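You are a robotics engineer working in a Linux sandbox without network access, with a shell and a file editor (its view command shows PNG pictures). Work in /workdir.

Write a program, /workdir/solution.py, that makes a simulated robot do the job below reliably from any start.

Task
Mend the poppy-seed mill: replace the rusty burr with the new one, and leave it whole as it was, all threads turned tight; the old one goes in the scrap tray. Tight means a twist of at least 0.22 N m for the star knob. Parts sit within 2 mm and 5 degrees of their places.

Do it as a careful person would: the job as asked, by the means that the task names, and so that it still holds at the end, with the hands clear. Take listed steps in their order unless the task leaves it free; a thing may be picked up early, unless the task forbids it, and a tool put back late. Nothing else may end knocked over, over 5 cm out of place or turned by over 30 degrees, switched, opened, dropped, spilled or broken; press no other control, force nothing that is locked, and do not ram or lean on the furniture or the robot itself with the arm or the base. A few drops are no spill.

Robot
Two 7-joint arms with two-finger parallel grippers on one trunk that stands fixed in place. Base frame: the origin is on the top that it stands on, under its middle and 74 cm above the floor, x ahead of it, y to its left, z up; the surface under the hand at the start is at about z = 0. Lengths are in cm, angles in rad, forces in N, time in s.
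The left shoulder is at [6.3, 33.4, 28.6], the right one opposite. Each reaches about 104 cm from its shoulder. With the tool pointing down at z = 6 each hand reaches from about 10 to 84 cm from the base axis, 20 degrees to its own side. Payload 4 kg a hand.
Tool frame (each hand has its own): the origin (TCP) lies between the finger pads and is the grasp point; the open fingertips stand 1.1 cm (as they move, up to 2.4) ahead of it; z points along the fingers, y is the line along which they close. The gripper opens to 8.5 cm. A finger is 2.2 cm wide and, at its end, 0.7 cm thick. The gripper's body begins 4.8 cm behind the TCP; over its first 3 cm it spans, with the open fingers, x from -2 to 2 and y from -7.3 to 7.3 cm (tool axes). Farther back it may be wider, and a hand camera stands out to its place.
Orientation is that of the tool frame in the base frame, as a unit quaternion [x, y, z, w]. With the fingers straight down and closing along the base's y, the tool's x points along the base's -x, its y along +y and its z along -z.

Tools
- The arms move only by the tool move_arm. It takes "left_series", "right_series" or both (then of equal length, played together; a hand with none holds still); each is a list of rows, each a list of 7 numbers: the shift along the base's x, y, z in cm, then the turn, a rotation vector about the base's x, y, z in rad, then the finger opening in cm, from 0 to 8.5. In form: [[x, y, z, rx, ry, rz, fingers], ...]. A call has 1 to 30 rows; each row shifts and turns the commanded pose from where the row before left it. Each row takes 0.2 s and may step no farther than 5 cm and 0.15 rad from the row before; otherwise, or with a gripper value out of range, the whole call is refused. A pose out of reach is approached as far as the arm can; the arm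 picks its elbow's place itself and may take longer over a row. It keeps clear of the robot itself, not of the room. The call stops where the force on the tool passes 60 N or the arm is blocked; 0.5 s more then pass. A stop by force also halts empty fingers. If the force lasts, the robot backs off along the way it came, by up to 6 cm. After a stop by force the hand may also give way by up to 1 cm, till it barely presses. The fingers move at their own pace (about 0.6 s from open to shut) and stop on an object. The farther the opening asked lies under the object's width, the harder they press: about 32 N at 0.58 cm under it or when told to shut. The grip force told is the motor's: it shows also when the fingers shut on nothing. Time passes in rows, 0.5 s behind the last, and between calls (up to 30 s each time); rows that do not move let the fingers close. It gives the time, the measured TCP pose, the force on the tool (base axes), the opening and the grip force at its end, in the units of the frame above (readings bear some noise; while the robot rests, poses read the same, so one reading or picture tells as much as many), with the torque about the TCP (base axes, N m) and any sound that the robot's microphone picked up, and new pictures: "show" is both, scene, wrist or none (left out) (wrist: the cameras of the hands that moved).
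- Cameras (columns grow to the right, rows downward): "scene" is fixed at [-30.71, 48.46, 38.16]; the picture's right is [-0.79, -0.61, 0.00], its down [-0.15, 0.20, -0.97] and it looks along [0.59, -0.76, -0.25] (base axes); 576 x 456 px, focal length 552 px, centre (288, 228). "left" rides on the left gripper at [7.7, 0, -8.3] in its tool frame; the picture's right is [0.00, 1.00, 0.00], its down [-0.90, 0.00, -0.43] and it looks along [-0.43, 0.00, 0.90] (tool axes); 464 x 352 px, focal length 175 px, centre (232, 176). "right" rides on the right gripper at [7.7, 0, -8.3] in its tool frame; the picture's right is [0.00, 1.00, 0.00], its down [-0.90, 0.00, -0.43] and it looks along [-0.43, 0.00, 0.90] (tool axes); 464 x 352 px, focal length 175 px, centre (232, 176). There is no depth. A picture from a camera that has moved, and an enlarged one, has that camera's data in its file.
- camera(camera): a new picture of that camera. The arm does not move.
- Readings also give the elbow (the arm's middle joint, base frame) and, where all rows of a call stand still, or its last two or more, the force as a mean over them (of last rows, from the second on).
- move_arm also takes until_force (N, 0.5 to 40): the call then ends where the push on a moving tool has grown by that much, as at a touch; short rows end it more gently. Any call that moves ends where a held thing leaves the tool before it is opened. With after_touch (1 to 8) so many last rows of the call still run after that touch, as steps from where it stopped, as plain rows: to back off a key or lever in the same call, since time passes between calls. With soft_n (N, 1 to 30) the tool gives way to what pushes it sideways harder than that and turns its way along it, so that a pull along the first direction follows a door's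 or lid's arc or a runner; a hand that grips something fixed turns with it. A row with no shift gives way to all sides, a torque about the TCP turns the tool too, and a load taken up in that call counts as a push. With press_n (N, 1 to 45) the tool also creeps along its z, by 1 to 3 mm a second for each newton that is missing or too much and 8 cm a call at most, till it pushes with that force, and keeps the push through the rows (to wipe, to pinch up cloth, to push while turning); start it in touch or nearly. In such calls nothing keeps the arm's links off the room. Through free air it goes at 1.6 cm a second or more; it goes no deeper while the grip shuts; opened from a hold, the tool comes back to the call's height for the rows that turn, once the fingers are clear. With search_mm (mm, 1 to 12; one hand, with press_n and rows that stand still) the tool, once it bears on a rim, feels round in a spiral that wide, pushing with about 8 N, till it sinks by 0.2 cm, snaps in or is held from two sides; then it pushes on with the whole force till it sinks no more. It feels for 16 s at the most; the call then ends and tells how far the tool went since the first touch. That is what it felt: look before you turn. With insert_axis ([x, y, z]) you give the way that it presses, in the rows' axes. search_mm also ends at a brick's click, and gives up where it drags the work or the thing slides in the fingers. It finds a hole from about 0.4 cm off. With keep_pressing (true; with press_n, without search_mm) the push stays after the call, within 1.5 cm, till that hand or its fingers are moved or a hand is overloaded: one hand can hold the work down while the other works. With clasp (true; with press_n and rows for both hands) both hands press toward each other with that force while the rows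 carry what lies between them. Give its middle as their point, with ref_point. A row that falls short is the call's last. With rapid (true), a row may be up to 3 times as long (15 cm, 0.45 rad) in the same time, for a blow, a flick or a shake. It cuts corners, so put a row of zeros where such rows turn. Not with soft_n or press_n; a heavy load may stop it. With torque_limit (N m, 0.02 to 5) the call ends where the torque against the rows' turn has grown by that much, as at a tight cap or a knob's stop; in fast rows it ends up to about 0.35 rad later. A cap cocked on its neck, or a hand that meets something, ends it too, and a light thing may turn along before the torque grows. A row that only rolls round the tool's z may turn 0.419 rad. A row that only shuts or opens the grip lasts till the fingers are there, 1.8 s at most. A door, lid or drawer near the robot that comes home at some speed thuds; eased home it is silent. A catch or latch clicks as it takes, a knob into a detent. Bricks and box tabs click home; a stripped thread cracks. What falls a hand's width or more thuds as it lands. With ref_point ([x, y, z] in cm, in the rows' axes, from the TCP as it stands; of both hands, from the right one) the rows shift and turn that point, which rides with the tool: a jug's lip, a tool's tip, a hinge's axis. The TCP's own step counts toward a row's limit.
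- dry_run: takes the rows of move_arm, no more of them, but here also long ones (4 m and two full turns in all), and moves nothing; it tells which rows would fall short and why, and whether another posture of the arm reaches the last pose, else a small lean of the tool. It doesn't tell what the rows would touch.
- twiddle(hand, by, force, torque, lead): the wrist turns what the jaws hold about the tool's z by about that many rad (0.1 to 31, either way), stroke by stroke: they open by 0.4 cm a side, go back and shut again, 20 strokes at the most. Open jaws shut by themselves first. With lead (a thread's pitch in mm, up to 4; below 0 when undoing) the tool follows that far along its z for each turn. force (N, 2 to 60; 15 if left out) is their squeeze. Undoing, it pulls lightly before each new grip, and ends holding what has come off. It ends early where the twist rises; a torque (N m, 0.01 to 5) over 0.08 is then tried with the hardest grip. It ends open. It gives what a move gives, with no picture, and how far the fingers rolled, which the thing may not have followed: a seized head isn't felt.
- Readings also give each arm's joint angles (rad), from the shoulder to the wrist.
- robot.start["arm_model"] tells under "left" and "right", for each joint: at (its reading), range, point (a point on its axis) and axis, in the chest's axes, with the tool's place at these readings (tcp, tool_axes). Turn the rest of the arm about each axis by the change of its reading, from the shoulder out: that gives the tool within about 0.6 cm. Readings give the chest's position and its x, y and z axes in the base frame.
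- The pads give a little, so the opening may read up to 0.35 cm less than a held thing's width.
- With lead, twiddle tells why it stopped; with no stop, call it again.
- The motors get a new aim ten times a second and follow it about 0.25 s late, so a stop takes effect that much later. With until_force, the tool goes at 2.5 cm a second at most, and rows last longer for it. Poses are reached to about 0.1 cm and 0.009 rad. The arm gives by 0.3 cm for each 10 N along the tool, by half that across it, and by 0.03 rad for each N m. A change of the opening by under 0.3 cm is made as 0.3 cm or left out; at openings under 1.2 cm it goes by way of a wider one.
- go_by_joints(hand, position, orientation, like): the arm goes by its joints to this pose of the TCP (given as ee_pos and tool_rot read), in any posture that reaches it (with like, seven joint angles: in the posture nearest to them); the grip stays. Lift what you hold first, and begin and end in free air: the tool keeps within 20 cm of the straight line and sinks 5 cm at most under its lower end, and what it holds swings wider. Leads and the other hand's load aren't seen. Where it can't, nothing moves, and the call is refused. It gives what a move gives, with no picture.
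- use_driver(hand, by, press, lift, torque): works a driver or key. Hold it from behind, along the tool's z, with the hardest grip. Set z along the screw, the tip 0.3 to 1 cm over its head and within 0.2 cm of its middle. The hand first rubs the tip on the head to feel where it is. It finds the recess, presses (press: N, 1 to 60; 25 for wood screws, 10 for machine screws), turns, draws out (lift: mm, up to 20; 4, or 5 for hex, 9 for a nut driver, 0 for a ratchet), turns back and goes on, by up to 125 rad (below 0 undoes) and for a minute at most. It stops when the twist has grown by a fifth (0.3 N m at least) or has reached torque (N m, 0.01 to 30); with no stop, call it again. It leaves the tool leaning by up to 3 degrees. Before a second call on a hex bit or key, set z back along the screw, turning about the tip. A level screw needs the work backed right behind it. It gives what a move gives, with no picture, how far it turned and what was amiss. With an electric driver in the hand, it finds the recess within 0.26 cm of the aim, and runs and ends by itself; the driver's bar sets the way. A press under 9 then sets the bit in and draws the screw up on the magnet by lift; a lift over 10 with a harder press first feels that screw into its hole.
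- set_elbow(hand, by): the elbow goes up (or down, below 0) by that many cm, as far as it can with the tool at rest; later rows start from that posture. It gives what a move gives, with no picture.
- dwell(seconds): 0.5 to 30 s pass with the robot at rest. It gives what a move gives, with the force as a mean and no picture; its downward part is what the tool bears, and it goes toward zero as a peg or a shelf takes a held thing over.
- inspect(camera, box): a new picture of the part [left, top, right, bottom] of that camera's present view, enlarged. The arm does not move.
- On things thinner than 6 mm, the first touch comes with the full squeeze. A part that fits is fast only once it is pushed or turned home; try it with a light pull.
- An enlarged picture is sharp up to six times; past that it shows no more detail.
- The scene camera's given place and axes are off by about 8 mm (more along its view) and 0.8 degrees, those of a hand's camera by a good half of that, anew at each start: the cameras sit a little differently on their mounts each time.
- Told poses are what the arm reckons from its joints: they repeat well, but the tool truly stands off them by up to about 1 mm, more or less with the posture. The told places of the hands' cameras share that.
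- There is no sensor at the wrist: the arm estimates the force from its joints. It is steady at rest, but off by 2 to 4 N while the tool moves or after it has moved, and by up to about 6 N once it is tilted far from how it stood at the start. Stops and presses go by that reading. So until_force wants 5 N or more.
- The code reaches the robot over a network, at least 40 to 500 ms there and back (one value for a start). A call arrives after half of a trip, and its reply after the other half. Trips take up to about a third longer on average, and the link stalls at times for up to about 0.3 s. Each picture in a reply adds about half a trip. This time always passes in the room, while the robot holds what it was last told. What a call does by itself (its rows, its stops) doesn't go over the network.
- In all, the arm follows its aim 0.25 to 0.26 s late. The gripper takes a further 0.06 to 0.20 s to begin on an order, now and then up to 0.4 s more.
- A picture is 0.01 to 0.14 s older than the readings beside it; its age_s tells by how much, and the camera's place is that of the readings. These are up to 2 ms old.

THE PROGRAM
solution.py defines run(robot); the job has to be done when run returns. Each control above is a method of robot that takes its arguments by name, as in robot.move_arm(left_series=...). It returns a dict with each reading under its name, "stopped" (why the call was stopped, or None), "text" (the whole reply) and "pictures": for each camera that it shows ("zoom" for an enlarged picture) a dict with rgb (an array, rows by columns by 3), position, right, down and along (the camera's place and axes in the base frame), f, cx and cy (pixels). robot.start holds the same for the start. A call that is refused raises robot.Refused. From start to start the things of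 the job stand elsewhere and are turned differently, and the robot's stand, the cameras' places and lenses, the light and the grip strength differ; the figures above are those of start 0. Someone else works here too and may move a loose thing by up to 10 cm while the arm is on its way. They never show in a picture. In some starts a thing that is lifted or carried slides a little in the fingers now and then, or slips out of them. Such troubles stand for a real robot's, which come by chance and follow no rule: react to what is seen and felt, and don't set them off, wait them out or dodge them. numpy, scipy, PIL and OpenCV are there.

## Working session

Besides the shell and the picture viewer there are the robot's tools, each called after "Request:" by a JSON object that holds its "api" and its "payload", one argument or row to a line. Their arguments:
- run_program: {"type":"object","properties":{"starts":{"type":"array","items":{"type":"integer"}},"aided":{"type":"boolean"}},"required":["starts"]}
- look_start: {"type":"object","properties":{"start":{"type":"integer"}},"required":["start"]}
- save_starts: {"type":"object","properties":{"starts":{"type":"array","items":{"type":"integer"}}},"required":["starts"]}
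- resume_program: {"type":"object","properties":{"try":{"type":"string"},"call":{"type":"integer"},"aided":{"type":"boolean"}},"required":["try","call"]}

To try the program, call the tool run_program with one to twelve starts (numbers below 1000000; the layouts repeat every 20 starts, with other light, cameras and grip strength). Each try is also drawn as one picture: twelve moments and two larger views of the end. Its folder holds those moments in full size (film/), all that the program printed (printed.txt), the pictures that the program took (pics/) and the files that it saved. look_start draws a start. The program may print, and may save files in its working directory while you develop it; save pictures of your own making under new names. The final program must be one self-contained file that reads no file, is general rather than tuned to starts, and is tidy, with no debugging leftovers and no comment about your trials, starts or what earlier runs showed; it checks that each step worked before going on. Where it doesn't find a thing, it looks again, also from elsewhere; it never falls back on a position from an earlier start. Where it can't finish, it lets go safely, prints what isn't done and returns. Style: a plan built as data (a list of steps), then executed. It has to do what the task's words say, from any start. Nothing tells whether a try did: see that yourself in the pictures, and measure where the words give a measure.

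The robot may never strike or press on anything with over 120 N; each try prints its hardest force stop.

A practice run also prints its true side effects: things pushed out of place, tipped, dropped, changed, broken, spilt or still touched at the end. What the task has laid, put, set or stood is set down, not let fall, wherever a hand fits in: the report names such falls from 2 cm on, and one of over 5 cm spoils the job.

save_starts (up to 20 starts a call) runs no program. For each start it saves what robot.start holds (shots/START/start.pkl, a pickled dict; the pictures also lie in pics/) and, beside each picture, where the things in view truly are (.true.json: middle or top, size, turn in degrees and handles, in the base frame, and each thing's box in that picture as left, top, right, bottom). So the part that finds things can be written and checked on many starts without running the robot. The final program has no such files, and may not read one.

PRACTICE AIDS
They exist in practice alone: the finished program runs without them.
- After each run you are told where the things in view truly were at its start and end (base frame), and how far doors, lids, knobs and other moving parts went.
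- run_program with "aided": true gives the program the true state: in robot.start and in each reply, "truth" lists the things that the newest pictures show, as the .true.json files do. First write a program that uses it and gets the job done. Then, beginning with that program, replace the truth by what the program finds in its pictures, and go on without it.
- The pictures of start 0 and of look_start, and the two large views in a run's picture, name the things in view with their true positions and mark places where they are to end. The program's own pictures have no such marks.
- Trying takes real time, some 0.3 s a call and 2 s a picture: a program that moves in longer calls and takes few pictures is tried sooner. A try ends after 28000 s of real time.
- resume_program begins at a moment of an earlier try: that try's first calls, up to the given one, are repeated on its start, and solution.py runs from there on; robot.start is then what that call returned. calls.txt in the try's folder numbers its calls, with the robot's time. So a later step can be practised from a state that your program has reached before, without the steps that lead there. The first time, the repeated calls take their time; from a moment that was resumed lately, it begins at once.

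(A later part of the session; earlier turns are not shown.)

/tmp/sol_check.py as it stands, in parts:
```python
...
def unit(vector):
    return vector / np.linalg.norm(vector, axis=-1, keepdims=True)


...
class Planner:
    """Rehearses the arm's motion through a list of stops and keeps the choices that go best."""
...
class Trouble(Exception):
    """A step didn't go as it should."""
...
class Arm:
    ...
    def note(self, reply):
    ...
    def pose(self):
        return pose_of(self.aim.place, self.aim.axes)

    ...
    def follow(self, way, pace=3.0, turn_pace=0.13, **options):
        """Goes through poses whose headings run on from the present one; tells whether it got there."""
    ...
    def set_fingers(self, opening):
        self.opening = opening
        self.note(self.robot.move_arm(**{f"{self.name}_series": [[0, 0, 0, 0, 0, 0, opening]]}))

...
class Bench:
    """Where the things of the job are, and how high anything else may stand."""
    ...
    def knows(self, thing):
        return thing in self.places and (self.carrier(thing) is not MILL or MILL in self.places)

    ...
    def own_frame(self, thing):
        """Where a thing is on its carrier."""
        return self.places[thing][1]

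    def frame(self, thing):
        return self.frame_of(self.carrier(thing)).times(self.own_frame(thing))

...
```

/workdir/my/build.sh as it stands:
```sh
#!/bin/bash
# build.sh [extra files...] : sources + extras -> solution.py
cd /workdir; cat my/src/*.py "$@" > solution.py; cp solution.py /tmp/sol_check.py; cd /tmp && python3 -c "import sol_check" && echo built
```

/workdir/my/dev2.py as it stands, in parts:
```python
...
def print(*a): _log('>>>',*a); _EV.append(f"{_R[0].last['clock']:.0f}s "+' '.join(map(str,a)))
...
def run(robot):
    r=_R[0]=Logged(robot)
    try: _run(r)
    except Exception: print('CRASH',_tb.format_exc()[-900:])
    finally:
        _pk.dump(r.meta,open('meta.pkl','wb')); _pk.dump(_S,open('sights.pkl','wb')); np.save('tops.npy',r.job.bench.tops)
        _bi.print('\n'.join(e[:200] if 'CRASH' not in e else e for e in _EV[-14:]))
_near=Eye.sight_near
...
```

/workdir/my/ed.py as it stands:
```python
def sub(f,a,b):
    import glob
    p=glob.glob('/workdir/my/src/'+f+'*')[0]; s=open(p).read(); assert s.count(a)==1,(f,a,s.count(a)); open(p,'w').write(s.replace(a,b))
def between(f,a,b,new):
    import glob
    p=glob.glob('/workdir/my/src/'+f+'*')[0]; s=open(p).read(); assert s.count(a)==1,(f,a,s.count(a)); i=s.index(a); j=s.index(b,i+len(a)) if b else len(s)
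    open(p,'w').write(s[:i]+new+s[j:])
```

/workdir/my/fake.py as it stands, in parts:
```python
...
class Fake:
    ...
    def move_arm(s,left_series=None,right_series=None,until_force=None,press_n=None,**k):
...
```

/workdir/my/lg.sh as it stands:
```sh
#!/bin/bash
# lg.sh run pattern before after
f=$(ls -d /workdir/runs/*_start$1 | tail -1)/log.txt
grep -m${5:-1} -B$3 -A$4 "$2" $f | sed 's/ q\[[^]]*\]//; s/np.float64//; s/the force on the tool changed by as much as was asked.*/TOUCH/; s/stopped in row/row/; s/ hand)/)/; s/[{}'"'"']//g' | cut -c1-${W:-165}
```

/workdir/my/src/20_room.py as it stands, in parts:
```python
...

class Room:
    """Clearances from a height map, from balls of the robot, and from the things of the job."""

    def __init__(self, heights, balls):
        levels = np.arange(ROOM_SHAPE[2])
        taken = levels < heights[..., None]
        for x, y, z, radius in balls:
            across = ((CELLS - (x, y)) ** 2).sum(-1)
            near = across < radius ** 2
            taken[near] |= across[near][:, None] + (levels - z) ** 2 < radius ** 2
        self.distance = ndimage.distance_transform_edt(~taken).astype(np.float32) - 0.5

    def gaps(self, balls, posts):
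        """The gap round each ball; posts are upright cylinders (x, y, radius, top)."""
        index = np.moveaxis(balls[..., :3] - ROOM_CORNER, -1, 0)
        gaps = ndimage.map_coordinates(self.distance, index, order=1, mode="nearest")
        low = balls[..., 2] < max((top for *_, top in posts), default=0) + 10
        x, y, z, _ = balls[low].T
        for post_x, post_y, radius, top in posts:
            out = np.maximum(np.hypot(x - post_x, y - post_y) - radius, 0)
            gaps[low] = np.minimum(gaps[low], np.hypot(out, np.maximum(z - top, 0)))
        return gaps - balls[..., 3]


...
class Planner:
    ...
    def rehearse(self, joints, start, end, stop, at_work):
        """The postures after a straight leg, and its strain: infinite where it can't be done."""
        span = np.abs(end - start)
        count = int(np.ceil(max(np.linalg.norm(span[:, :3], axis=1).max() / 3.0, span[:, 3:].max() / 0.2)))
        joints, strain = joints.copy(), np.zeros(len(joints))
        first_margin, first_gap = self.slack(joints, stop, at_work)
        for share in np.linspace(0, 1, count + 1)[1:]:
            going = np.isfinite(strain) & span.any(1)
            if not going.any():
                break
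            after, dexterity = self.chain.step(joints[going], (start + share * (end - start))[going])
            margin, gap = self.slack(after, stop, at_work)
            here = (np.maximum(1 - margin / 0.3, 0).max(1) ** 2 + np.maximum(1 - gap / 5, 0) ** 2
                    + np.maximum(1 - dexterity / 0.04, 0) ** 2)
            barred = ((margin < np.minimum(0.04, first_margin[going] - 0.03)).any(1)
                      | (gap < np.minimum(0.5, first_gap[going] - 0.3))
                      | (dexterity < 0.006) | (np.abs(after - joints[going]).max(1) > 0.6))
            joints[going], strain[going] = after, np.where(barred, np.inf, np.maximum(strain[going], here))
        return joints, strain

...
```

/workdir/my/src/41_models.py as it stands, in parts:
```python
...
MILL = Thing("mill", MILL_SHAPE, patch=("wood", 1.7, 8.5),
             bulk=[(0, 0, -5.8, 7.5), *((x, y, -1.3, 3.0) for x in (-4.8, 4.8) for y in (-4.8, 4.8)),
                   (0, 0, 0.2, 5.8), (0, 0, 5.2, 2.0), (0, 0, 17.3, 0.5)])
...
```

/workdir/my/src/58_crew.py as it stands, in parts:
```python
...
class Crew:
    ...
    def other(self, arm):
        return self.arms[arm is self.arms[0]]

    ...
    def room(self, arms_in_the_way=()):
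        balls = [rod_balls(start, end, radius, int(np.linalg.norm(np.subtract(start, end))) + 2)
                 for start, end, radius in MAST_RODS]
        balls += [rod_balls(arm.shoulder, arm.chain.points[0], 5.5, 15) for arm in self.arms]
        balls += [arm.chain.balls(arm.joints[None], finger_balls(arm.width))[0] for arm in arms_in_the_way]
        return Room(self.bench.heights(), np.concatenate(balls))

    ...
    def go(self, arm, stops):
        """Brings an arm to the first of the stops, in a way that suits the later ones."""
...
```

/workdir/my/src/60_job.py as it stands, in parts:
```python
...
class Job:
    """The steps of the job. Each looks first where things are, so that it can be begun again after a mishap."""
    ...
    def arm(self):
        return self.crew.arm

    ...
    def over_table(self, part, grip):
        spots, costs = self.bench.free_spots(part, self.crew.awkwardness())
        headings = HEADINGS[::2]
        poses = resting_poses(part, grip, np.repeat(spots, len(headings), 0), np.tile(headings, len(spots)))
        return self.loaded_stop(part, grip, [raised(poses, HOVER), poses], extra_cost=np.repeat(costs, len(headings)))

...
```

```bash
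cd /workdir; python3 - <<'E'
import sys; sys.path.insert(0,'my')
from ed import *
sub('20','''            here = (np.maximum(1 - margin / 0.3, 0).max(1) ** 2 + np.maximum(1 - gap / 5, 0) ** 2
                    + np.maximum(1 - dexterity / 0.04, 0) ** 2)
''','''            here = (want(margin.min(1), 0.3) + want(gap, 5.0) + 3 * want(gap, 2.0) + want(dexterity, 0.04))
''')
sub('20','here = (want(margin.min(1), 0.3) + want(gap, 5.0) + 3 * want(gap, 2.0) + want(dexterity, 0.04))','here = want(margin.min(1), 0.3) + want(gap, 5.0) + 3 * want(gap, 2.0) + want(dexterity, 0.04)')
sub('20','''class Room:''','''def want(amount, enough):
    """How badly an amount falls short: 0 where it is enough, 1 where there is none."""
    return np.maximum(1 - amount / enough, 0) ** 2


class Room:''')
E
for s in 400 406 411; do W=150 my/lg.sh $s "slipped" 3 12 | grep -v route; echo; done; grep -l slipped runs/*/log.txt runs/*/printed.txt | xargs -n1 dirname | sort -u | tr '\n' ' '
```

```text
  #164 528.6 move l  -> [59.02, 8.89, 7.43] h-60 l-0 F[0.7, 0.3, 2.7] Tz-0.23 w4.05/0  
  #165 530.0 move l  -> [59.0, 8.89, 7.4] h-60 l-0 F[0.2, -0.1, 3.3] Tz-0.25 w1.89/30  
  #166 531.9 move l until_force: 15 -> [59.01, 8.85, 10.62] h-60 l0 F[1.0, -0.8, -0.3] Tz0.16 w0.0/22 row 7 (left): the held thing left the tool; the 
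>>> put the hopper back: it slipped out of the fingers
  #167 533.3 move l  -> [59.02, 8.84, 10.63] h-60 l-0 F[1.0, -0.5, -0.3] Tz0.17 w5.57/0  
  #168 536.0 dwel r seconds: 2.0 -> [32.05, -45.08, 40.05] h0 l0 F[-0.6, -0.1, -1.3] Tz-0.07 w8.51/0  
  #169 537.6 move l  -> [58.98, 8.88, 14.44] h-60 l0 F[0.7, -0.6, 0.7] Tz-0.1 w5.57/0  
  #170 540.5 move l  -> [56.89, 12.57, 27.56] h-60 l20 F[-0.7, -2.1, 0.4] Tz-0.09 w8.51/0  
    S70 p65 hopper mill g36 merit 0.12 at [32.52, -15.7, 8.87] tilt 0.0 err [-26.51, -24.6, 8.87] yaw 120.6 0.6s
    S71 p67 hopper loose g36 merit 0.94 at [58.92, 8.96, -0.0] tilt 0.0 err [-0.11, 0.07, -0.0] yaw 0.7 1.7s
    S72 p67 hopper loose g36 merit 0.94 at [58.92, 8.96, -0.0] tilt 0.0 err [-0.11, 0.07, -0.0] yaw 0.7 1.1s
    NEAR hopper [59.5, 8.0] -> 0.94 [58.9, 9.0, -0.0] tilt 0

  #194 593.9 move r  -> [33.03, 16.0, 2.4] h-90 l0 F[2.2, 1.9, 0.2] Tz-0.06 w4.67/0  
  #195 595.3 move r  -> [33.03, 16.02, 2.45] h-90 l0 F[1.9, 1.8, 1.7] Tz0.01 w2.48/43  
  #196 597.3 move r until_force: 15 -> [32.99, 15.98, 6.04] h-90 l0 F[0.3, 1.5, -1.1] Tz0.07 w0.0/32 row 8 (right): the held thing left the tool; the 
>>> put the brass collar back: it slipped out of the fingers
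  #197 598.7 move r  -> [32.99, 15.98, 6.02] h-90 l0 F[0.4, 1.7, -1.1] Tz0.07 w5.6/0  
  #198 601.5 dwel r seconds: 2.0 -> [32.99, 15.98, 6.02] h-90 l0 F[0.4, 1.8, -1.2] Tz0.06 w5.6/0  
  #199 603.0 move r  -> [33.02, 15.98, 9.37] h-90 l0 F[1.7, 2.7, -1.6] Tz0.0 w5.6/0  
  #200 607.5 move r  -> [29.28, 18.22, 27.57] h-30 l20 F[2.1, 1.5, -0.2] Tz-0.03 w8.53/0  
    S83 p77 brass collar mill g1 merit 0.13 at [20.59, -1.16, 15.88] tilt 0.0 err [-12.61, -16.96, 15.88] 0.3s
    S84 p79 brass collar loose g1 merit 0.85 at [33.09, 15.99, -0.0] tilt 0.0 err [-0.11, 0.19, -0.0] 0.3s
    S85 p79 brass collar loose g1 merit 0.86 at [33.09, 15.99, -0.0] tilt 0.0 err [-0.11, 0.19, -0.0] 0.3s
    NEAR brass collar [32.9, 15.8] -> 0.86 [33.1, 16.0, -0.0] tilt 0

  #169 507.4 move r until_force: 15 -> [30.82, -17.16, 14.41] h-120 l0 F[-0.4, 0.8, -5.7] Tz-0.12 w1.88/44  
  #170 509.6 move r  -> [29.14, -14.33, 28.15] h-136 l-0 F[-0.6, -0.2, -0.3] Tz0.02 w0.0/33 row 8 (right): the held thing left the tool; the commanded
>>> put the hopper back: it slipped out of the fingers
  #171 511.0 move r  -> [29.14, -14.33, 28.14] h-136 l-0 F[-0.4, -0.3, -0.8] Tz0.03 w5.64/0  
  #172 513.6 dwel r seconds: 2.0 -> [29.14, -14.33, 28.14] h-136 l-0 F[-0.4, -0.3, -0.9] Tz0.05 w5.64/0  
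  #173 515.6 move r  -> [33.0, -12.09, 27.62] h-150 l20 F[-0.5, 0.1, -0.5] Tz-0.08 w8.51/0  
    S63 p63 hopper mill g36 merit 0.07 at [16.99, 5.65, 8.95] tilt 0.0 err [-16.14, 23.95, 8.95] yaw -171.6 1.4s
    S64 p65 hopper loose g36 merit 0.97 at [33.22, -18.23, -0.0] tilt 0.0 err [0.09, 0.06, -0.0] yaw -0.2 1.8s
    S65 p65 hopper loose g36 merit 0.97 at [33.22, -18.23, -0.0] tilt 0.0 err [0.09, 0.06, -0.0] yaw -0.2 1.1s
    NEAR hopper [33.5, -17.5] -> 0.97 [33.2, -18.2, -0.0] tilt 0

runs/016_start101 runs/016_start102 runs/016_start105 runs/016_start110 runs/018_start311 runs/019_start400 runs/019_start406 runs/019_start411 
```

```bash
cd /workdir; cat > my/exp_drop.py <<'E'


# ================= dev: injected drops
_bring=Job.bring; _done=set(); _rng=[None]
P_DROP=0.6
def _b(self,part,destination,landmark=None):
    R=_R[0]
    if _rng[0] is None: _rng[0]=np.random.default_rng(int(R.start['pictures']['left']['rgb'].sum()))
    rng=_rng[0]; arm=self.arm
    if R.tag not in _done:
        _done.add(R.tag)
        if rng.random()<P_DROP:
            grip=self.bench.own_frame(part)
            if rng.random()<0.35:
                route=self.crew.route(arm,Planner(arm.chain,self.crew.room([self.crew.other(arm)])),[destination(part,grip)])
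                if route is None: return _bring(self,part,destination,landmark)
                self.crew.free_height=0; way=route.way; arm.follow(way[:1]); u=rng.uniform(0.15,0.75); mid=arm.pose+u*(way[1]-arm.pose)
                for _ in range(8):
                    if np.hypot(*(mid[:2]-self.bench.frame(MILL).place[:2]))>12: break
                    u=rng.uniform(0.05,0.95); mid=arm.pose+u*(way[1]-arm.pose)
                d=unit((way[1]-arm.pose)[:3]+1e-6)
                arm.follow([mid-np.r_[d*3,0,0]]); w=arm.width+1.2
                rows=[[*(d*2.5),0,0,0,w]]*3; mode='carry'
            else:
                self.crew.go(arm,[self.over_table(part,grip)]); self.crew.free_height=0
                lean=arm.pose[4]; to=lean-1.15 if lean>0.3 else 1.2
                p=arm.pose.copy(); p[4]=to; p[2]+=2; arm.follow([p]); w=arm.width+1.5
                rows=[[0,0,0,0,0,0,w]]*2; mode='tilt'
            f=self.bench.frame(part)
            arm.note(arm.robot.move_arm(**{arm.name+'_series':rows})); arm.aim=arm.tool
            arm.set_fingers(0)
            print('INJECT',mode,part.name,np.round(f.place).tolist())
            raise Trouble('injected slip')
    return _bring(self,part,destination,landmark)
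Job.bring=_b
_put=Bench.put
def _p(self,thing,frame,carrier=None):
    was=self.knows(thing); _put(self,thing,frame,carrier)
    if not was and isinstance(thing,Part) and thing in self.last_seen: print('  found',thing.name,np.round(frame.place).tolist(),'tilt',round(np.degrees(frame.tilt)))
Bench.put=_p
E
sed -i 's/_EV\[-14:\]/[e for e in _EV if "injected" not in e][-22:]/' my/dev2.py; my/build.sh my/dev2.py my/exp_drop.py
```

```text
built
```

Request:
{"api": "run_program", "payload": {
  "starts": [502,503,504,508,509,513,518,519],
  "aided": true
}}

```text
start 502: the program ran to its end; ended at 844 s after 220 calls; force stops 0; side effects: none; picture: runs/020_start502/film.png
truly, at the start (base frame, cm): poppy-seed mill base middle [16.4, -9.9, 8.9], turned -75.0 degrees; new burr middle [36.6, -8.4, 1.4], turned 106.0 degrees; hopper with crank middle [18.4, -11.6, 13.0], turned -40.0 degrees; brass collar middle [16.4, -9.9, 16.4], turned -75.0 degrees; star knob middle [16.4, -9.9, 18.2], turned -75.0 degrees; rusty burr middle [16.4, -9.9, 8.6], turned -75.0 degrees; scrap top [29.6, 14.0, 0.4], turned -115.0 degrees; leaflet middle [55.4, -21.2, 13.3], turned -90.0 degrees; scrap tray middle [29.6, 14.0, 1.1], turned -115.0 degrees
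truly, at the end (base frame, cm): poppy-seed mill base middle [16.4, -9.9, 8.9], turned -75.0 degrees; new burr middle [36.6, -8.4, 1.4], turned 106.0 degrees; hopper with crank middle [41.9, -33.0, 4.2], turned -61.0 degrees; brass collar middle [31.0, 0.0, 0.6], turned -76.0 degrees; star knob middle [26.8, -2.0, 1.5], turned -57.0 degrees; rusty burr middle [16.4, -9.9, 8.6], turned -75.0 degrees; scrap top [29.6, 14.0, 0.4], turned -115.0 degrees; red bung middle [30.5, 38.0, 1.3], turned -90.0 degrees; blue bung middle [37.5, 38.0, 1.3], turned -90.0 degrees; yeast trial stand middle [30.5, 59.0, 4.9], turned -90.0 degrees; yellow airlock cap middle [30.5, 31.0, 0.7], turned -90.0 degrees; red airlock cap middle [37.5, 31.0, 0.7], turned -90.0 degrees; blue airlock cap middle [23.5, 31.0, 0.7], turned -90.0 degrees
322s INJECT tilt star knob [29.0, -1.0, 10.0]
393s   found star knob [30.0, -1.0, 1.0] tilt 56
548s INJECT tilt hopper [36.0, -27.0, 14.0]
605s set the hopper aside: the left hand was stopped: it fell short
657s set the hopper aside: the left hand was stopped: it fell short
716s set the hopper aside: the left hand was stopped: it fell short
777s set the hopper aside: the left hand was stopped: it fell short
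834s set the hopper aside: the left hand was stopped: it fell short
844s Not done: set the hopper aside; lay the rusty burr in the scrap tray; seat the new burr; put the hopper back; put the brass collar back; start the star knob on its thread; turn the star knob tigh

start 503: the program ran to its end; ended at 773 s after 229 calls; force stops 0; side effects: none; picture: runs/020_start503/film.png
truly, at the start (base frame, cm): poppy-seed mill base middle [37.0, 3.4, 8.9], turned -77.0 degrees; new burr middle [20.8, -23.8, 1.4], turned -132.0 degrees; hopper with crank middle [38.9, 1.6, 13.0], turned -42.0 degrees; brass collar middle [37.0, 3.4, 16.4], turned -77.0 degrees; star knob middle [37.0, 3.4, 18.2], turned -77.0 degrees; rusty burr middle [37.0, 3.4, 8.6], turned -77.0 degrees; scrap top [14.8, 2.5, 0.4], turned -5.0 degrees; leaflet middle [63.2, -22.3, 13.3], turned -94.0 degrees; yellow airlock cap middle [30.5, 36.0, 0.7], turned -90.0 degrees; red airlock cap middle [37.5, 36.0, 0.7], turned -90.0 degrees; blue airlock cap middle [23.5, 36.0, 0.7], turned -90.0 degrees
truly, at the end (base frame, cm): poppy-seed mill base middle [37.0, 3.4, 8.9], turned -77.0 degrees; new burr middle [20.8, -23.8, 1.4], turned -132.0 degrees; hopper with crank middle [26.2, 21.6, 3.2], turned 177.0 degrees; brass collar middle [32.9, -18.1, 0.6], turned -76.0 degrees; star knob middle [30.9, -10.8, 1.3], turned -136.0 degrees; rusty burr middle [37.0, 3.4, 8.6], turned -77.0 degrees; scrap top [14.8, 2.5, 0.4], turned -5.0 degrees; red bung middle [30.5, 43.0, 1.3], turned -90.0 degrees; blue bung middle [37.5, 43.0, 1.3], turned -90.0 degrees; yellow bung middle [23.5, 43.0, 1.3], turned -90.0 degrees; yellow airlock cap middle [30.5, 36.0, 0.7], turned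 -90.0 degrees; red airlock cap middle [37.5, 36.0, 0.7], turned -90.0 degrees; blue airlock cap middle [23.5, 36.0, 0.7], turned -90.0 degrees; yeast trial stand middle [30.5, 64.0, 4.9], turned -90.0 degrees
378s INJECT carry hopper [43.0, 10.0, 28.0]
436s   found hopper [39.0, 5.0, 5.0] tilt 0
453s set the hopper aside: the hopper doesn't show where it should
569s   found hopper [37.0, 3.0, 5.0] tilt 0
595s set the hopper aside: the hopper has moved
630s set the hopper aside: the fingers didn't shut on the hopper
636s set the hopper aside: the hopper doesn't show where it should
711s   found hopper [36.0, 2.0, 5.0] tilt 0
741s set the hopper aside: the hopper doesn't show where it should
773s Not done: set the hopper aside; lay the rusty burr in the scrap tray; seat the new burr; put the hopper back; put the brass collar back; start the star knob on its thread; turn the star knob tigh

start 504: the program ran to its end; ended at 767 s after 243 calls; force stops 0; side effects: none; picture: runs/020_start504/film.png
truly, at the start (base frame, cm): poppy-seed mill base middle [31.8, -5.7, 8.9], turned -93.0 degrees; new burr middle [28.9, -20.2, 1.4], turned -7.0 degrees; hopper with crank middle [33.2, -7.9, 13.0], turned -58.0 degrees; brass collar middle [31.8, -5.7, 16.4], turned -93.0 degrees; star knob middle [31.8, -5.7, 18.2], turned -93.0 degrees; rusty burr middle [31.8, -5.7, 8.6], turned -93.0 degrees; scrap top [25.8, 13.8, 0.4], turned -71.0 degrees; scrap tray middle [25.8, 13.8, 1.1], turned -71.0 degrees; red airlock cap middle [37.5, 31.0, 0.7], turned -90.0 degrees; yellow airlock cap middle [30.5, 31.0, 0.7], turned -90.0 degrees; blue airlock cap middle [23.5, 31.0, 0.7], turned -90.0 degrees; blue bung middle [37.5, 38.0, 1.3], turned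 -90.0 degrees; red bung middle [30.5, 38.0, 1.3], turned -90.0 degrees
truly, at the end (base frame, cm): poppy-seed mill base middle [31.8, -5.7, 8.9], turned -93.0 degrees; new burr middle [32.7, -19.1, 1.9], turned -70.0 degrees; hopper with crank middle [45.2, 15.8, 4.8], turned -61.0 degrees; star knob middle [43.0, 6.0, 1.3], turned -102.0 degrees; rusty burr middle [25.8, 13.8, 1.8], turned -107.0 degrees; scrap top [25.8, 13.8, 0.4], turned -71.0 degrees; red bung middle [30.5, 38.0, 1.3], turned -90.0 degrees; blue bung middle [37.5, 38.0, 1.3], turned -90.0 degrees; yellow bung middle [23.5, 38.0, 1.3], turned -90.0 degrees; yeast trial stand middle [30.5, 59.0, 4.9], turned -90.0 degrees; yellow airlock cap middle [30.5, 31.0, 0.7], turned -90.0 degrees; red airlock cap middle [37.5, 31.0, 0.7], turned -90.0 degrees; blue airlock cap middle [23.5, 31.0, 0.7], turned -90.0 degrees; leaflet middle [60.3, -33.1, 13.3], turned -103.0 degrees
370s INJECT tilt brass collar [52.0, 9.0, 11.0]
379s   found brass collar [49.0, 8.0, -0.0] tilt 0
520s INJECT tilt new burr [58.0, 11.0, 10.0]
528s   found new burr [55.0, 5.0, 0.0] tilt 0
570s seat the new burr: the new burr can't go on the spindle in this grip
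599s seat the new burr: the new burr doesn't show where it should
630s   found new burr [32.0, -19.0, 3.0] tilt 131
648s seat the new burr: the new burr doesn't show where it should
677s   found new burr [32.0, -19.0, 3.0] tilt 131
695s seat the new burr: the new burr doesn't show where it should
724s   found new burr [32.0, -19.0, 3.0] tilt 131
743s seat the new burr: the new burr doesn't show where it should
767s Not done: seat the new burr; put the hopper back; put the brass collar back; start the star knob on its thread; turn the star knob tight; check that the rusty burr lies in the tray

start 508: the program ran to its end; ended at 516 s after 154 calls; force stops 0; side effects: none; picture: runs/020_start508/film.png
truly, at the start (base frame, cm): poppy-seed mill base middle [32.9, -3.7, 8.9], turned -85.0 degrees; new burr middle [17.5, -10.8, 1.4], turned -84.0 degrees; hopper with crank middle [34.6, -5.7, 13.0], turned -50.0 degrees; brass collar middle [32.9, -3.7, 16.4], turned -85.0 degrees; star knob middle [32.9, -3.7, 18.2], turned -85.0 degrees; rusty burr middle [32.9, -3.7, 8.6], turned -85.0 degrees; scrap top [11.3, 11.3, 0.4], turned -96.0 degrees; leaflet middle [55.7, -10.7, 13.3], turned -93.0 degrees
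truly, at the end (base frame, cm): poppy-seed mill base middle [32.9, -3.7, 8.9], turned -85.0 degrees; new burr middle [17.5, -10.8, 1.4], turned -84.0 degrees; hopper with crank middle [34.6, -5.7, 13.0], turned -50.0 degrees; brass collar middle [32.9, -3.8, 16.4], turned -85.0 degrees; star knob middle [32.5, -17.4, 1.4], turned -59.0 degrees; rusty burr middle [32.9, -3.7, 8.6], turned -85.0 degrees; red airlock cap middle [32.5, 46.0, 0.7], turned -90.0 degrees; blue bung middle [32.5, 53.0, 1.3], turned -90.0 degrees
306s INJECT carry star knob [34.0, -5.0, 21.0]
360s   found star knob [40.0, -38.0, 3.0] tilt 180
402s unscrew the star knob and set it aside: the star knob doesn't lift off
450s unscrew the star knob and set it aside: the star knob doesn't stand on the table
480s unscrew the star knob and set it aside: the star knob doesn't stand on the table
499s unscrew the star knob and set it aside: neither hand finds a way
509s unscrew the star knob and set it aside: neither hand finds a way
516s Not done: unscrew the star knob and set it aside; set the brass collar aside; set the hopper aside; lay the rusty burr in the scrap tray; seat the new burr; put the hopper back; put the brass col

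start 509: the program ran to its end; ended at 1148 s after 423 calls; force stops 0; side effects: none; picture: runs/020_start509/film.png
truly, at the start (base frame, cm): poppy-seed mill base middle [20.2, -9.3, 8.9], turned -72.0 degrees; new burr middle [36.0, -22.5, 1.4], turned -21.0 degrees; hopper with crank middle [22.3, -10.8, 13.0], turned -37.0 degrees; brass collar middle [20.2, -9.3, 16.4], turned -72.0 degrees; star knob middle [20.2, -9.3, 18.2], turned -72.0 degrees; rusty burr middle [20.2, -9.3, 8.6], turned -72.0 degrees; scrap top [21.8, 12.2, 0.4], turned -69.0 degrees; leaflet middle [55.6, -21.8, 13.3], turned -83.0 degrees
truly, at the end (base frame, cm): poppy-seed mill base middle [20.2, -9.3, 8.9], turned -72.0 degrees; new burr middle [20.3, -9.3, 8.6], turned -72.0 degrees; hopper with crank middle [29.1, 8.9, 3.1], turned 123.0 degrees; brass collar middle [32.1, -1.0, 0.6], turned -73.0 degrees; star knob middle [37.2, 16.0, 1.3], turned -32.0 degrees; rusty burr middle [22.0, 12.8, 1.8], turned -35.0 degrees; scrap top [21.3, 12.3, 0.4], turned -69.0 degrees; red bung middle [30.5, 38.0, 1.3], turned -90.0 degrees; blue bung middle [37.5, 38.0, 1.3], turned -90.0 degrees; yellow bung middle [23.5, 38.0, 1.3], turned -90.0 degrees; yeast trial stand middle [30.5, 59.0, 4.9], turned -90.0 degrees; yellow airlock cap middle [30.5, 31.0, 0.7], turned -90.0 degrees; red airlock cap middle [37.5, 31.0, 0.7], turned -90.0 degrees; blue airlock cap middle [23.5, 31.0, 0.7], turned -90.0 degrees
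371s   found star knob [44.0, 16.0, 1.0] tilt 55
480s INJECT tilt hopper [54.0, 14.0, 11.0]
488s   found hopper [57.0, 14.0, -0.0] tilt 0
524s INJECT tilt rusty burr [35.0, 3.0, 10.0]
532s   found rusty burr [39.0, 11.0, 3.0] tilt 134
629s INJECT tilt new burr [34.0, -17.0, 10.0]
668s   found new burr [19.0, -12.0, 8.0] tilt 94
683s seat the new burr: the new burr has moved
733s seat the new burr: the new burr doesn't show where it should
756s   found new burr [32.0, -20.0, 0.0] tilt 0
845s INJECT carry hopper [47.0, 8.0, 21.0]
871s   found hopper [27.0, 5.0, 5.0] tilt 83
931s put the hopper back: the hopper doesn't lift off
941s   found hopper [26.0, 4.0, 5.0] tilt 82
972s put the hopper back: the hopper doesn't show where it should
988s   found hopper [26.0, 4.0, 5.0] tilt 81
1016s put the hopper back: the hopper doesn't show where it should
1057s   found hopper [26.0, 4.0, 4.0] tilt 82
1081s put the hopper back: the hopper doesn't show where it should
1098s   found hopper [26.0, 4.0, 5.0] tilt 81
1129s put the hopper back: the hopper doesn't show where it should
1148s Not done: put the hopper back; put the brass collar back; start the star knob on its thread; turn the star knob tight; check that the rusty burr lies in the tray

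start 513: the program ran to its end; ended at 1712 s after 572 calls; force stops 0; side effects: none; picture: runs/020_start513/film.png
truly, at the start (base frame, cm): poppy-seed mill base middle [13.9, -12.3, 8.9], turned -103.0 degrees; new burr middle [30.0, -12.1, 1.4], turned 90.0 degrees; hopper with crank middle [14.9, -14.7, 13.0], turned -68.0 degrees; brass collar middle [13.9, -12.3, 16.4], turned -103.0 degrees; star knob middle [13.9, -12.3, 18.2], turned -103.0 degrees; rusty burr middle [13.9, -12.3, 8.6], turned -103.0 degrees; scrap top [25.5, 7.4, 0.4], turned -66.0 degrees; leaflet middle [51.9, -28.7, 13.3], turned -84.0 degrees; scrap tray middle [25.5, 7.4, 1.1], turned -66.0 degrees
truly, at the end (base frame, cm): poppy-seed mill base middle [13.9, -12.3, 8.9], turned -103.0 degrees; new burr middle [13.9, -12.3, 8.6], turned 76.0 degrees; hopper with crank middle [41.9, 19.5, 3.2], turned 54.0 degrees; brass collar middle [31.5, -0.4, 0.6], turned -134.0 degrees; star knob middle [43.7, 11.4, 1.3], turned 155.0 degrees; rusty burr middle [25.5, 7.4, 1.8], turned -102.0 degrees; scrap top [25.5, 7.4, 0.4], turned -66.0 degrees; blue bung middle [32.5, 33.0, 1.3], turned -90.0 degrees; leaflet middle [51.9, -28.7, 13.3], turned -84.0 degrees; red bung middle [25.5, 33.0, 1.3], turned -90.0 degrees; yellow bung middle [18.5, 33.0, 1.3], turned -90.0 degrees; red airlock cap middle [32.5, 26.0, 0.7], turned -90.0 degrees; yellow airlock cap middle [25.5, 26.0, 0.7], turned -90.0 degrees
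444s INJECT carry brass collar [26.0, -4.0, 21.0]
451s   found brass collar [30.0, -1.0, -0.0] tilt 0
489s INJECT carry hopper [28.0, -4.0, 28.0]
496s   found hopper [31.0, -2.0, 0.0] tilt 0
589s INJECT tilt new burr [48.0, 12.0, 10.0]
597s   found new burr [53.0, 15.0, 3.0] tilt 175
653s seat the new burr: the new burr doesn't stand on the table
707s seat the new burr: the new burr doesn't stand on the table
760s seat the new burr: the new burr doesn't touch down where it should
786s   found new burr [40.0, 16.0, 0.0] tilt 0
897s INJECT carry hopper [32.0, -1.0, 21.0]
1073s   found hopper [41.0, 16.0, 0.0] tilt 0
1101s put the hopper back: the hopper doesn't show where it should
1220s   found hopper [41.0, 16.0, 0.0] tilt 0
1242s put the hopper back: the hopper doesn't show where it should
1370s   found hopper [41.0, 16.0, 0.0] tilt 0
1395s put the hopper back: the hopper doesn't show where it should
1518s   found hopper [41.0, 16.0, -0.0] tilt 0
1547s put the hopper back: the hopper doesn't show where it should
1669s   found hopper [41.0, 16.0, 0.0] tilt 0
1698s put the hopper back: the hopper doesn't show where it should
1711s Not done: put the hopper back; put the brass collar back; start the star knob on its thread; turn the star knob tight; check that the rusty burr lies in the tray

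start 518: the program ran to its end; ended at 1010 s after 409 calls; force stops 0; side effects: pm runner was dropped, not set down; pm burr was dropped, not set down; picture: runs/020_start518/film.png
truly, at the start (base frame, cm): poppy-seed mill base middle [23.6, -6.0, 8.9], turned -102.0 degrees; new burr middle [7.8, -16.7, 1.4], turned 138.0 degrees; hopper with crank middle [24.7, -8.4, 13.0], turned -67.0 degrees; brass collar middle [23.6, -6.0, 16.4], turned -102.0 degrees; star knob middle [23.6, -6.0, 18.2], turned -102.0 degrees; rusty burr middle [23.6, -6.0, 8.6], turned -102.0 degrees; scrap top [20.0, 14.0, 0.4], turned -86.0 degrees; leaflet middle [47.0, -22.4, 13.3], turned -89.0 degrees; scrap tray middle [20.0, 14.0, 1.1], turned -86.0 degrees; red airlock cap middle [32.5, 36.0, 0.7], turned -90.0 degrees
truly, at the end (base frame, cm): poppy-seed mill base middle [23.6, -6.0, 8.9], turned -101.0 degrees; new burr middle [23.6, -6.0, 8.6], turned -165.0 degrees; hopper with crank middle [24.7, -8.4, 13.0], turned -67.0 degrees; brass collar middle [46.0, 3.4, 1.2], turned 149.0 degrees; star knob middle [36.0, 17.1, 1.3], turned 15.0 degrees; rusty burr middle [20.1, 14.0, 1.8], turned -102.0 degrees; scrap top [20.0, 14.0, 0.4], turned -86.0 degrees; blue bung middle [32.5, 43.0, 1.3], turned -90.0 degrees; red bung middle [25.5, 43.0, 1.3], turned -90.0 degrees; red airlock cap middle [32.5, 36.0, 0.7], turned -90.0 degrees; yellow airlock cap middle [25.5, 36.0, 0.7], turned -90.0 degrees; yellow bung middle [18.5, 43.0, 1.3], turned -90.0 degrees; leaflet middle [47.0, -22.4, 13.3], turned -89.0 degrees; blue airlock cap middle [18.5, 36.0, 0.7], turned -90.0 degrees; yeast trial stand middle [25.5, 64.0, 4.9], turned -90.0 degrees
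296s INJECT tilt star knob [36.0, 20.0, 11.0]
319s   found star knob [35.0, 16.0, 2.0] tilt 180
363s unscrew the star knob and set it aside: the star knob has moved
428s unscrew the star knob and set it aside: the star knob doesn't stand on the table
456s unscrew the star knob and set it aside: the star knob doesn't show where it should
521s   found star knob [36.0, 17.0, 1.0] tilt 60
589s INJECT carry brass collar [30.0, 1.0, 21.0]
595s   found brass collar [33.0, 2.0, -0.0] tilt 0
634s INJECT tilt hopper [50.0, 14.0, 14.0]
649s   found hopper [52.0, 10.0, -0.0] tilt 0
720s INJECT carry new burr [10.0, -15.0, 21.0]
726s   found new burr [14.0, -15.0, 0.0] tilt 0
831s INJECT tilt hopper [50.0, 14.0, 14.0]
846s   found hopper [52.0, 12.0, -0.0] tilt 0
922s INJECT tilt brass collar [36.0, 12.0, 11.0]
953s   found brass collar [46.0, 4.0, 1.0] tilt 90
969s put the brass collar back: neither hand finds a way
978s put the brass collar back: neither hand finds a way
987s put the brass collar back: neither hand finds a way
996s put the brass collar back: neither hand finds a way
1004s put the brass collar back: neither hand finds a way
1010s Not done: put the brass collar back; start the star knob on its thread; turn the star knob tight; check that the rusty burr lies in the tray

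start 519: the program ran to its end; ended at 871 s after 321 calls; force stops 0; side effects: none; picture: runs/020_start519/film.png
truly, at the start (base frame, cm): poppy-seed mill base middle [22.4, -2.6, 8.9], turned -105.0 degrees; new burr middle [32.8, -20.3, 1.4], turned -18.0 degrees; hopper with crank middle [23.3, -5.0, 13.0], turned -70.0 degrees; brass collar middle [22.4, -2.6, 16.4], turned -105.0 degrees; star knob middle [22.4, -2.6, 18.2], turned -105.0 degrees; rusty burr middle [22.4, -2.6, 8.6], turned -105.0 degrees; scrap top [30.9, 14.9, 0.4], turned -98.0 degrees; leaflet middle [56.8, -17.5, 13.3], turned -84.0 degrees; scrap tray middle [30.9, 14.9, 1.1], turned -98.0 degrees
truly, at the end (base frame, cm): poppy-seed mill base middle [22.4, -2.6, 8.9], turned -105.0 degrees; new burr middle [28.5, -18.5, 1.9], turned 48.0 degrees; hopper with crank middle [51.3, 19.8, 4.8], turned -60.0 degrees; brass collar middle [32.6, -5.5, 0.6], turned -28.0 degrees; star knob middle [37.2, -0.3, 1.4], turned -59.0 degrees; rusty burr middle [31.1, 15.0, 1.8], turned -89.0 degrees; scrap top [31.1, 14.9, 0.4], turned -98.0 degrees; red bung middle [30.5, 43.0, 1.3], turned -90.0 degrees; blue bung middle [37.5, 43.0, 1.3], turned -90.0 degrees; yellow bung middle [23.5, 43.0, 1.3], turned -90.0 degrees; yellow airlock cap middle [30.5, 36.0, 0.7], turned -90.0 degrees; red airlock cap middle [37.5, 36.0, 0.7], turned -90.0 degrees; blue airlock cap middle [23.5, 36.0, 0.7], turned -90.0 degrees; yeast trial stand middle [30.5, 64.0, 4.9], turned -90.0 degrees
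303s INJECT tilt star knob [46.0, 23.0, 11.0]
314s   found star knob [39.0, 28.0, 2.0] tilt 180
359s unscrew the star knob and set it aside: the star knob doesn't show where it should
375s   found star knob [33.0, 26.0, 2.0] tilt 179
439s unscrew the star knob and set it aside: the star knob doesn't show where it should
476s   found star knob [37.0, -0.0, 0.0] tilt 0
515s INJECT carry brass collar [32.0, -7.0, 21.0]
521s   found brass collar [33.0, -6.0, -0.0] tilt 0
630s INJECT tilt new burr [32.0, -15.0, 10.0]
646s   found new burr [30.0, -20.0, 3.0] tilt 179
700s seat the new burr: the new burr doesn't stand on the table
754s seat the new burr: the new burr doesn't show where it should
776s   found new burr [28.0, -18.0, 3.0] tilt 134
793s seat the new burr: the new burr doesn't show where it should
812s   found new burr [28.0, -18.0, 3.0] tilt 132
827s seat the new burr: the new burr doesn't show where it should
845s   found new burr [28.0, -18.0, 3.0] tilt 132
860s seat the new burr: the new burr doesn't show where it should
871s Not done: seat the new burr; put the hopper back; put the brass collar back; start the star knob on its thread; turn the star knob tight; check that the rusty burr lies in the tray
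```

```bash
cd /workdir; ls; ls my my/src; wc -l my/src/*; cat my/build.sh; ls runs | tail -30
```

```text
my
pics
runs
shots
solution.py
start0
my:
a.png
aided_job.py
b.png
build.sh
data.py
dev.py
dev2.py
ed.py
ev.py
exp_drop.py
exp_side.py
exp_slip.py
exp_tq.py
fake.py
kin_test.py
lg.sh
mk.sh
mont.py
near.py
old
ov.py
plan_test.py
runs
scenes0.png
scenes1.png
src
st.py
summ.py
sv.py
t_cal.py
t_col.py
t_model.py
t_nw.py
t_prop.py
t_re.py
t_teeth.py
tops.py
vt.py
xlib.py

my/src:
00_head.py
10_kin.py
20_room.py
40_shapes.py
41_models.py
42_arm.py
50_view.py
52_fit.py
54_bench.py
56_eye.py
58_crew.py
60_job.py
   12 my/src/00_head.py
  129 my/src/10_kin.py
  134 my/src/20_room.py
  128 my/src/40_shapes.py
   98 my/src/41_models.py
  105 my/src/42_arm.py
  102 my/src/50_view.py
  166 my/src/52_fit.py
  121 my/src/54_bench.py
  190 my/src/56_eye.py
   93 my/src/58_crew.py
  481 my/src/60_job.py
 1759 total
#!/bin/bash
# build.sh [extra files...] : sources + extras -> solution.py
cd /workdir; cat my/src/*.py "$@" > solution.py; cp solution.py /tmp/sol_check.py; cd /tmp && python3 -c "import sol_check" && echo built
018_start304
018_start308
018_start309
018_start310
018_start311
018_start312
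018_start313
018_start317
018_start318
018_start319
019_start310
019_start317
019_start400
019_start401
019_start405
019_start406
019_start407
019_start411
019_start412
019_start414
019_start415
019_start416
020_start502
020_start503
020_start504
020_start508
020_start509
020_start513
020_start518
020_start519
```

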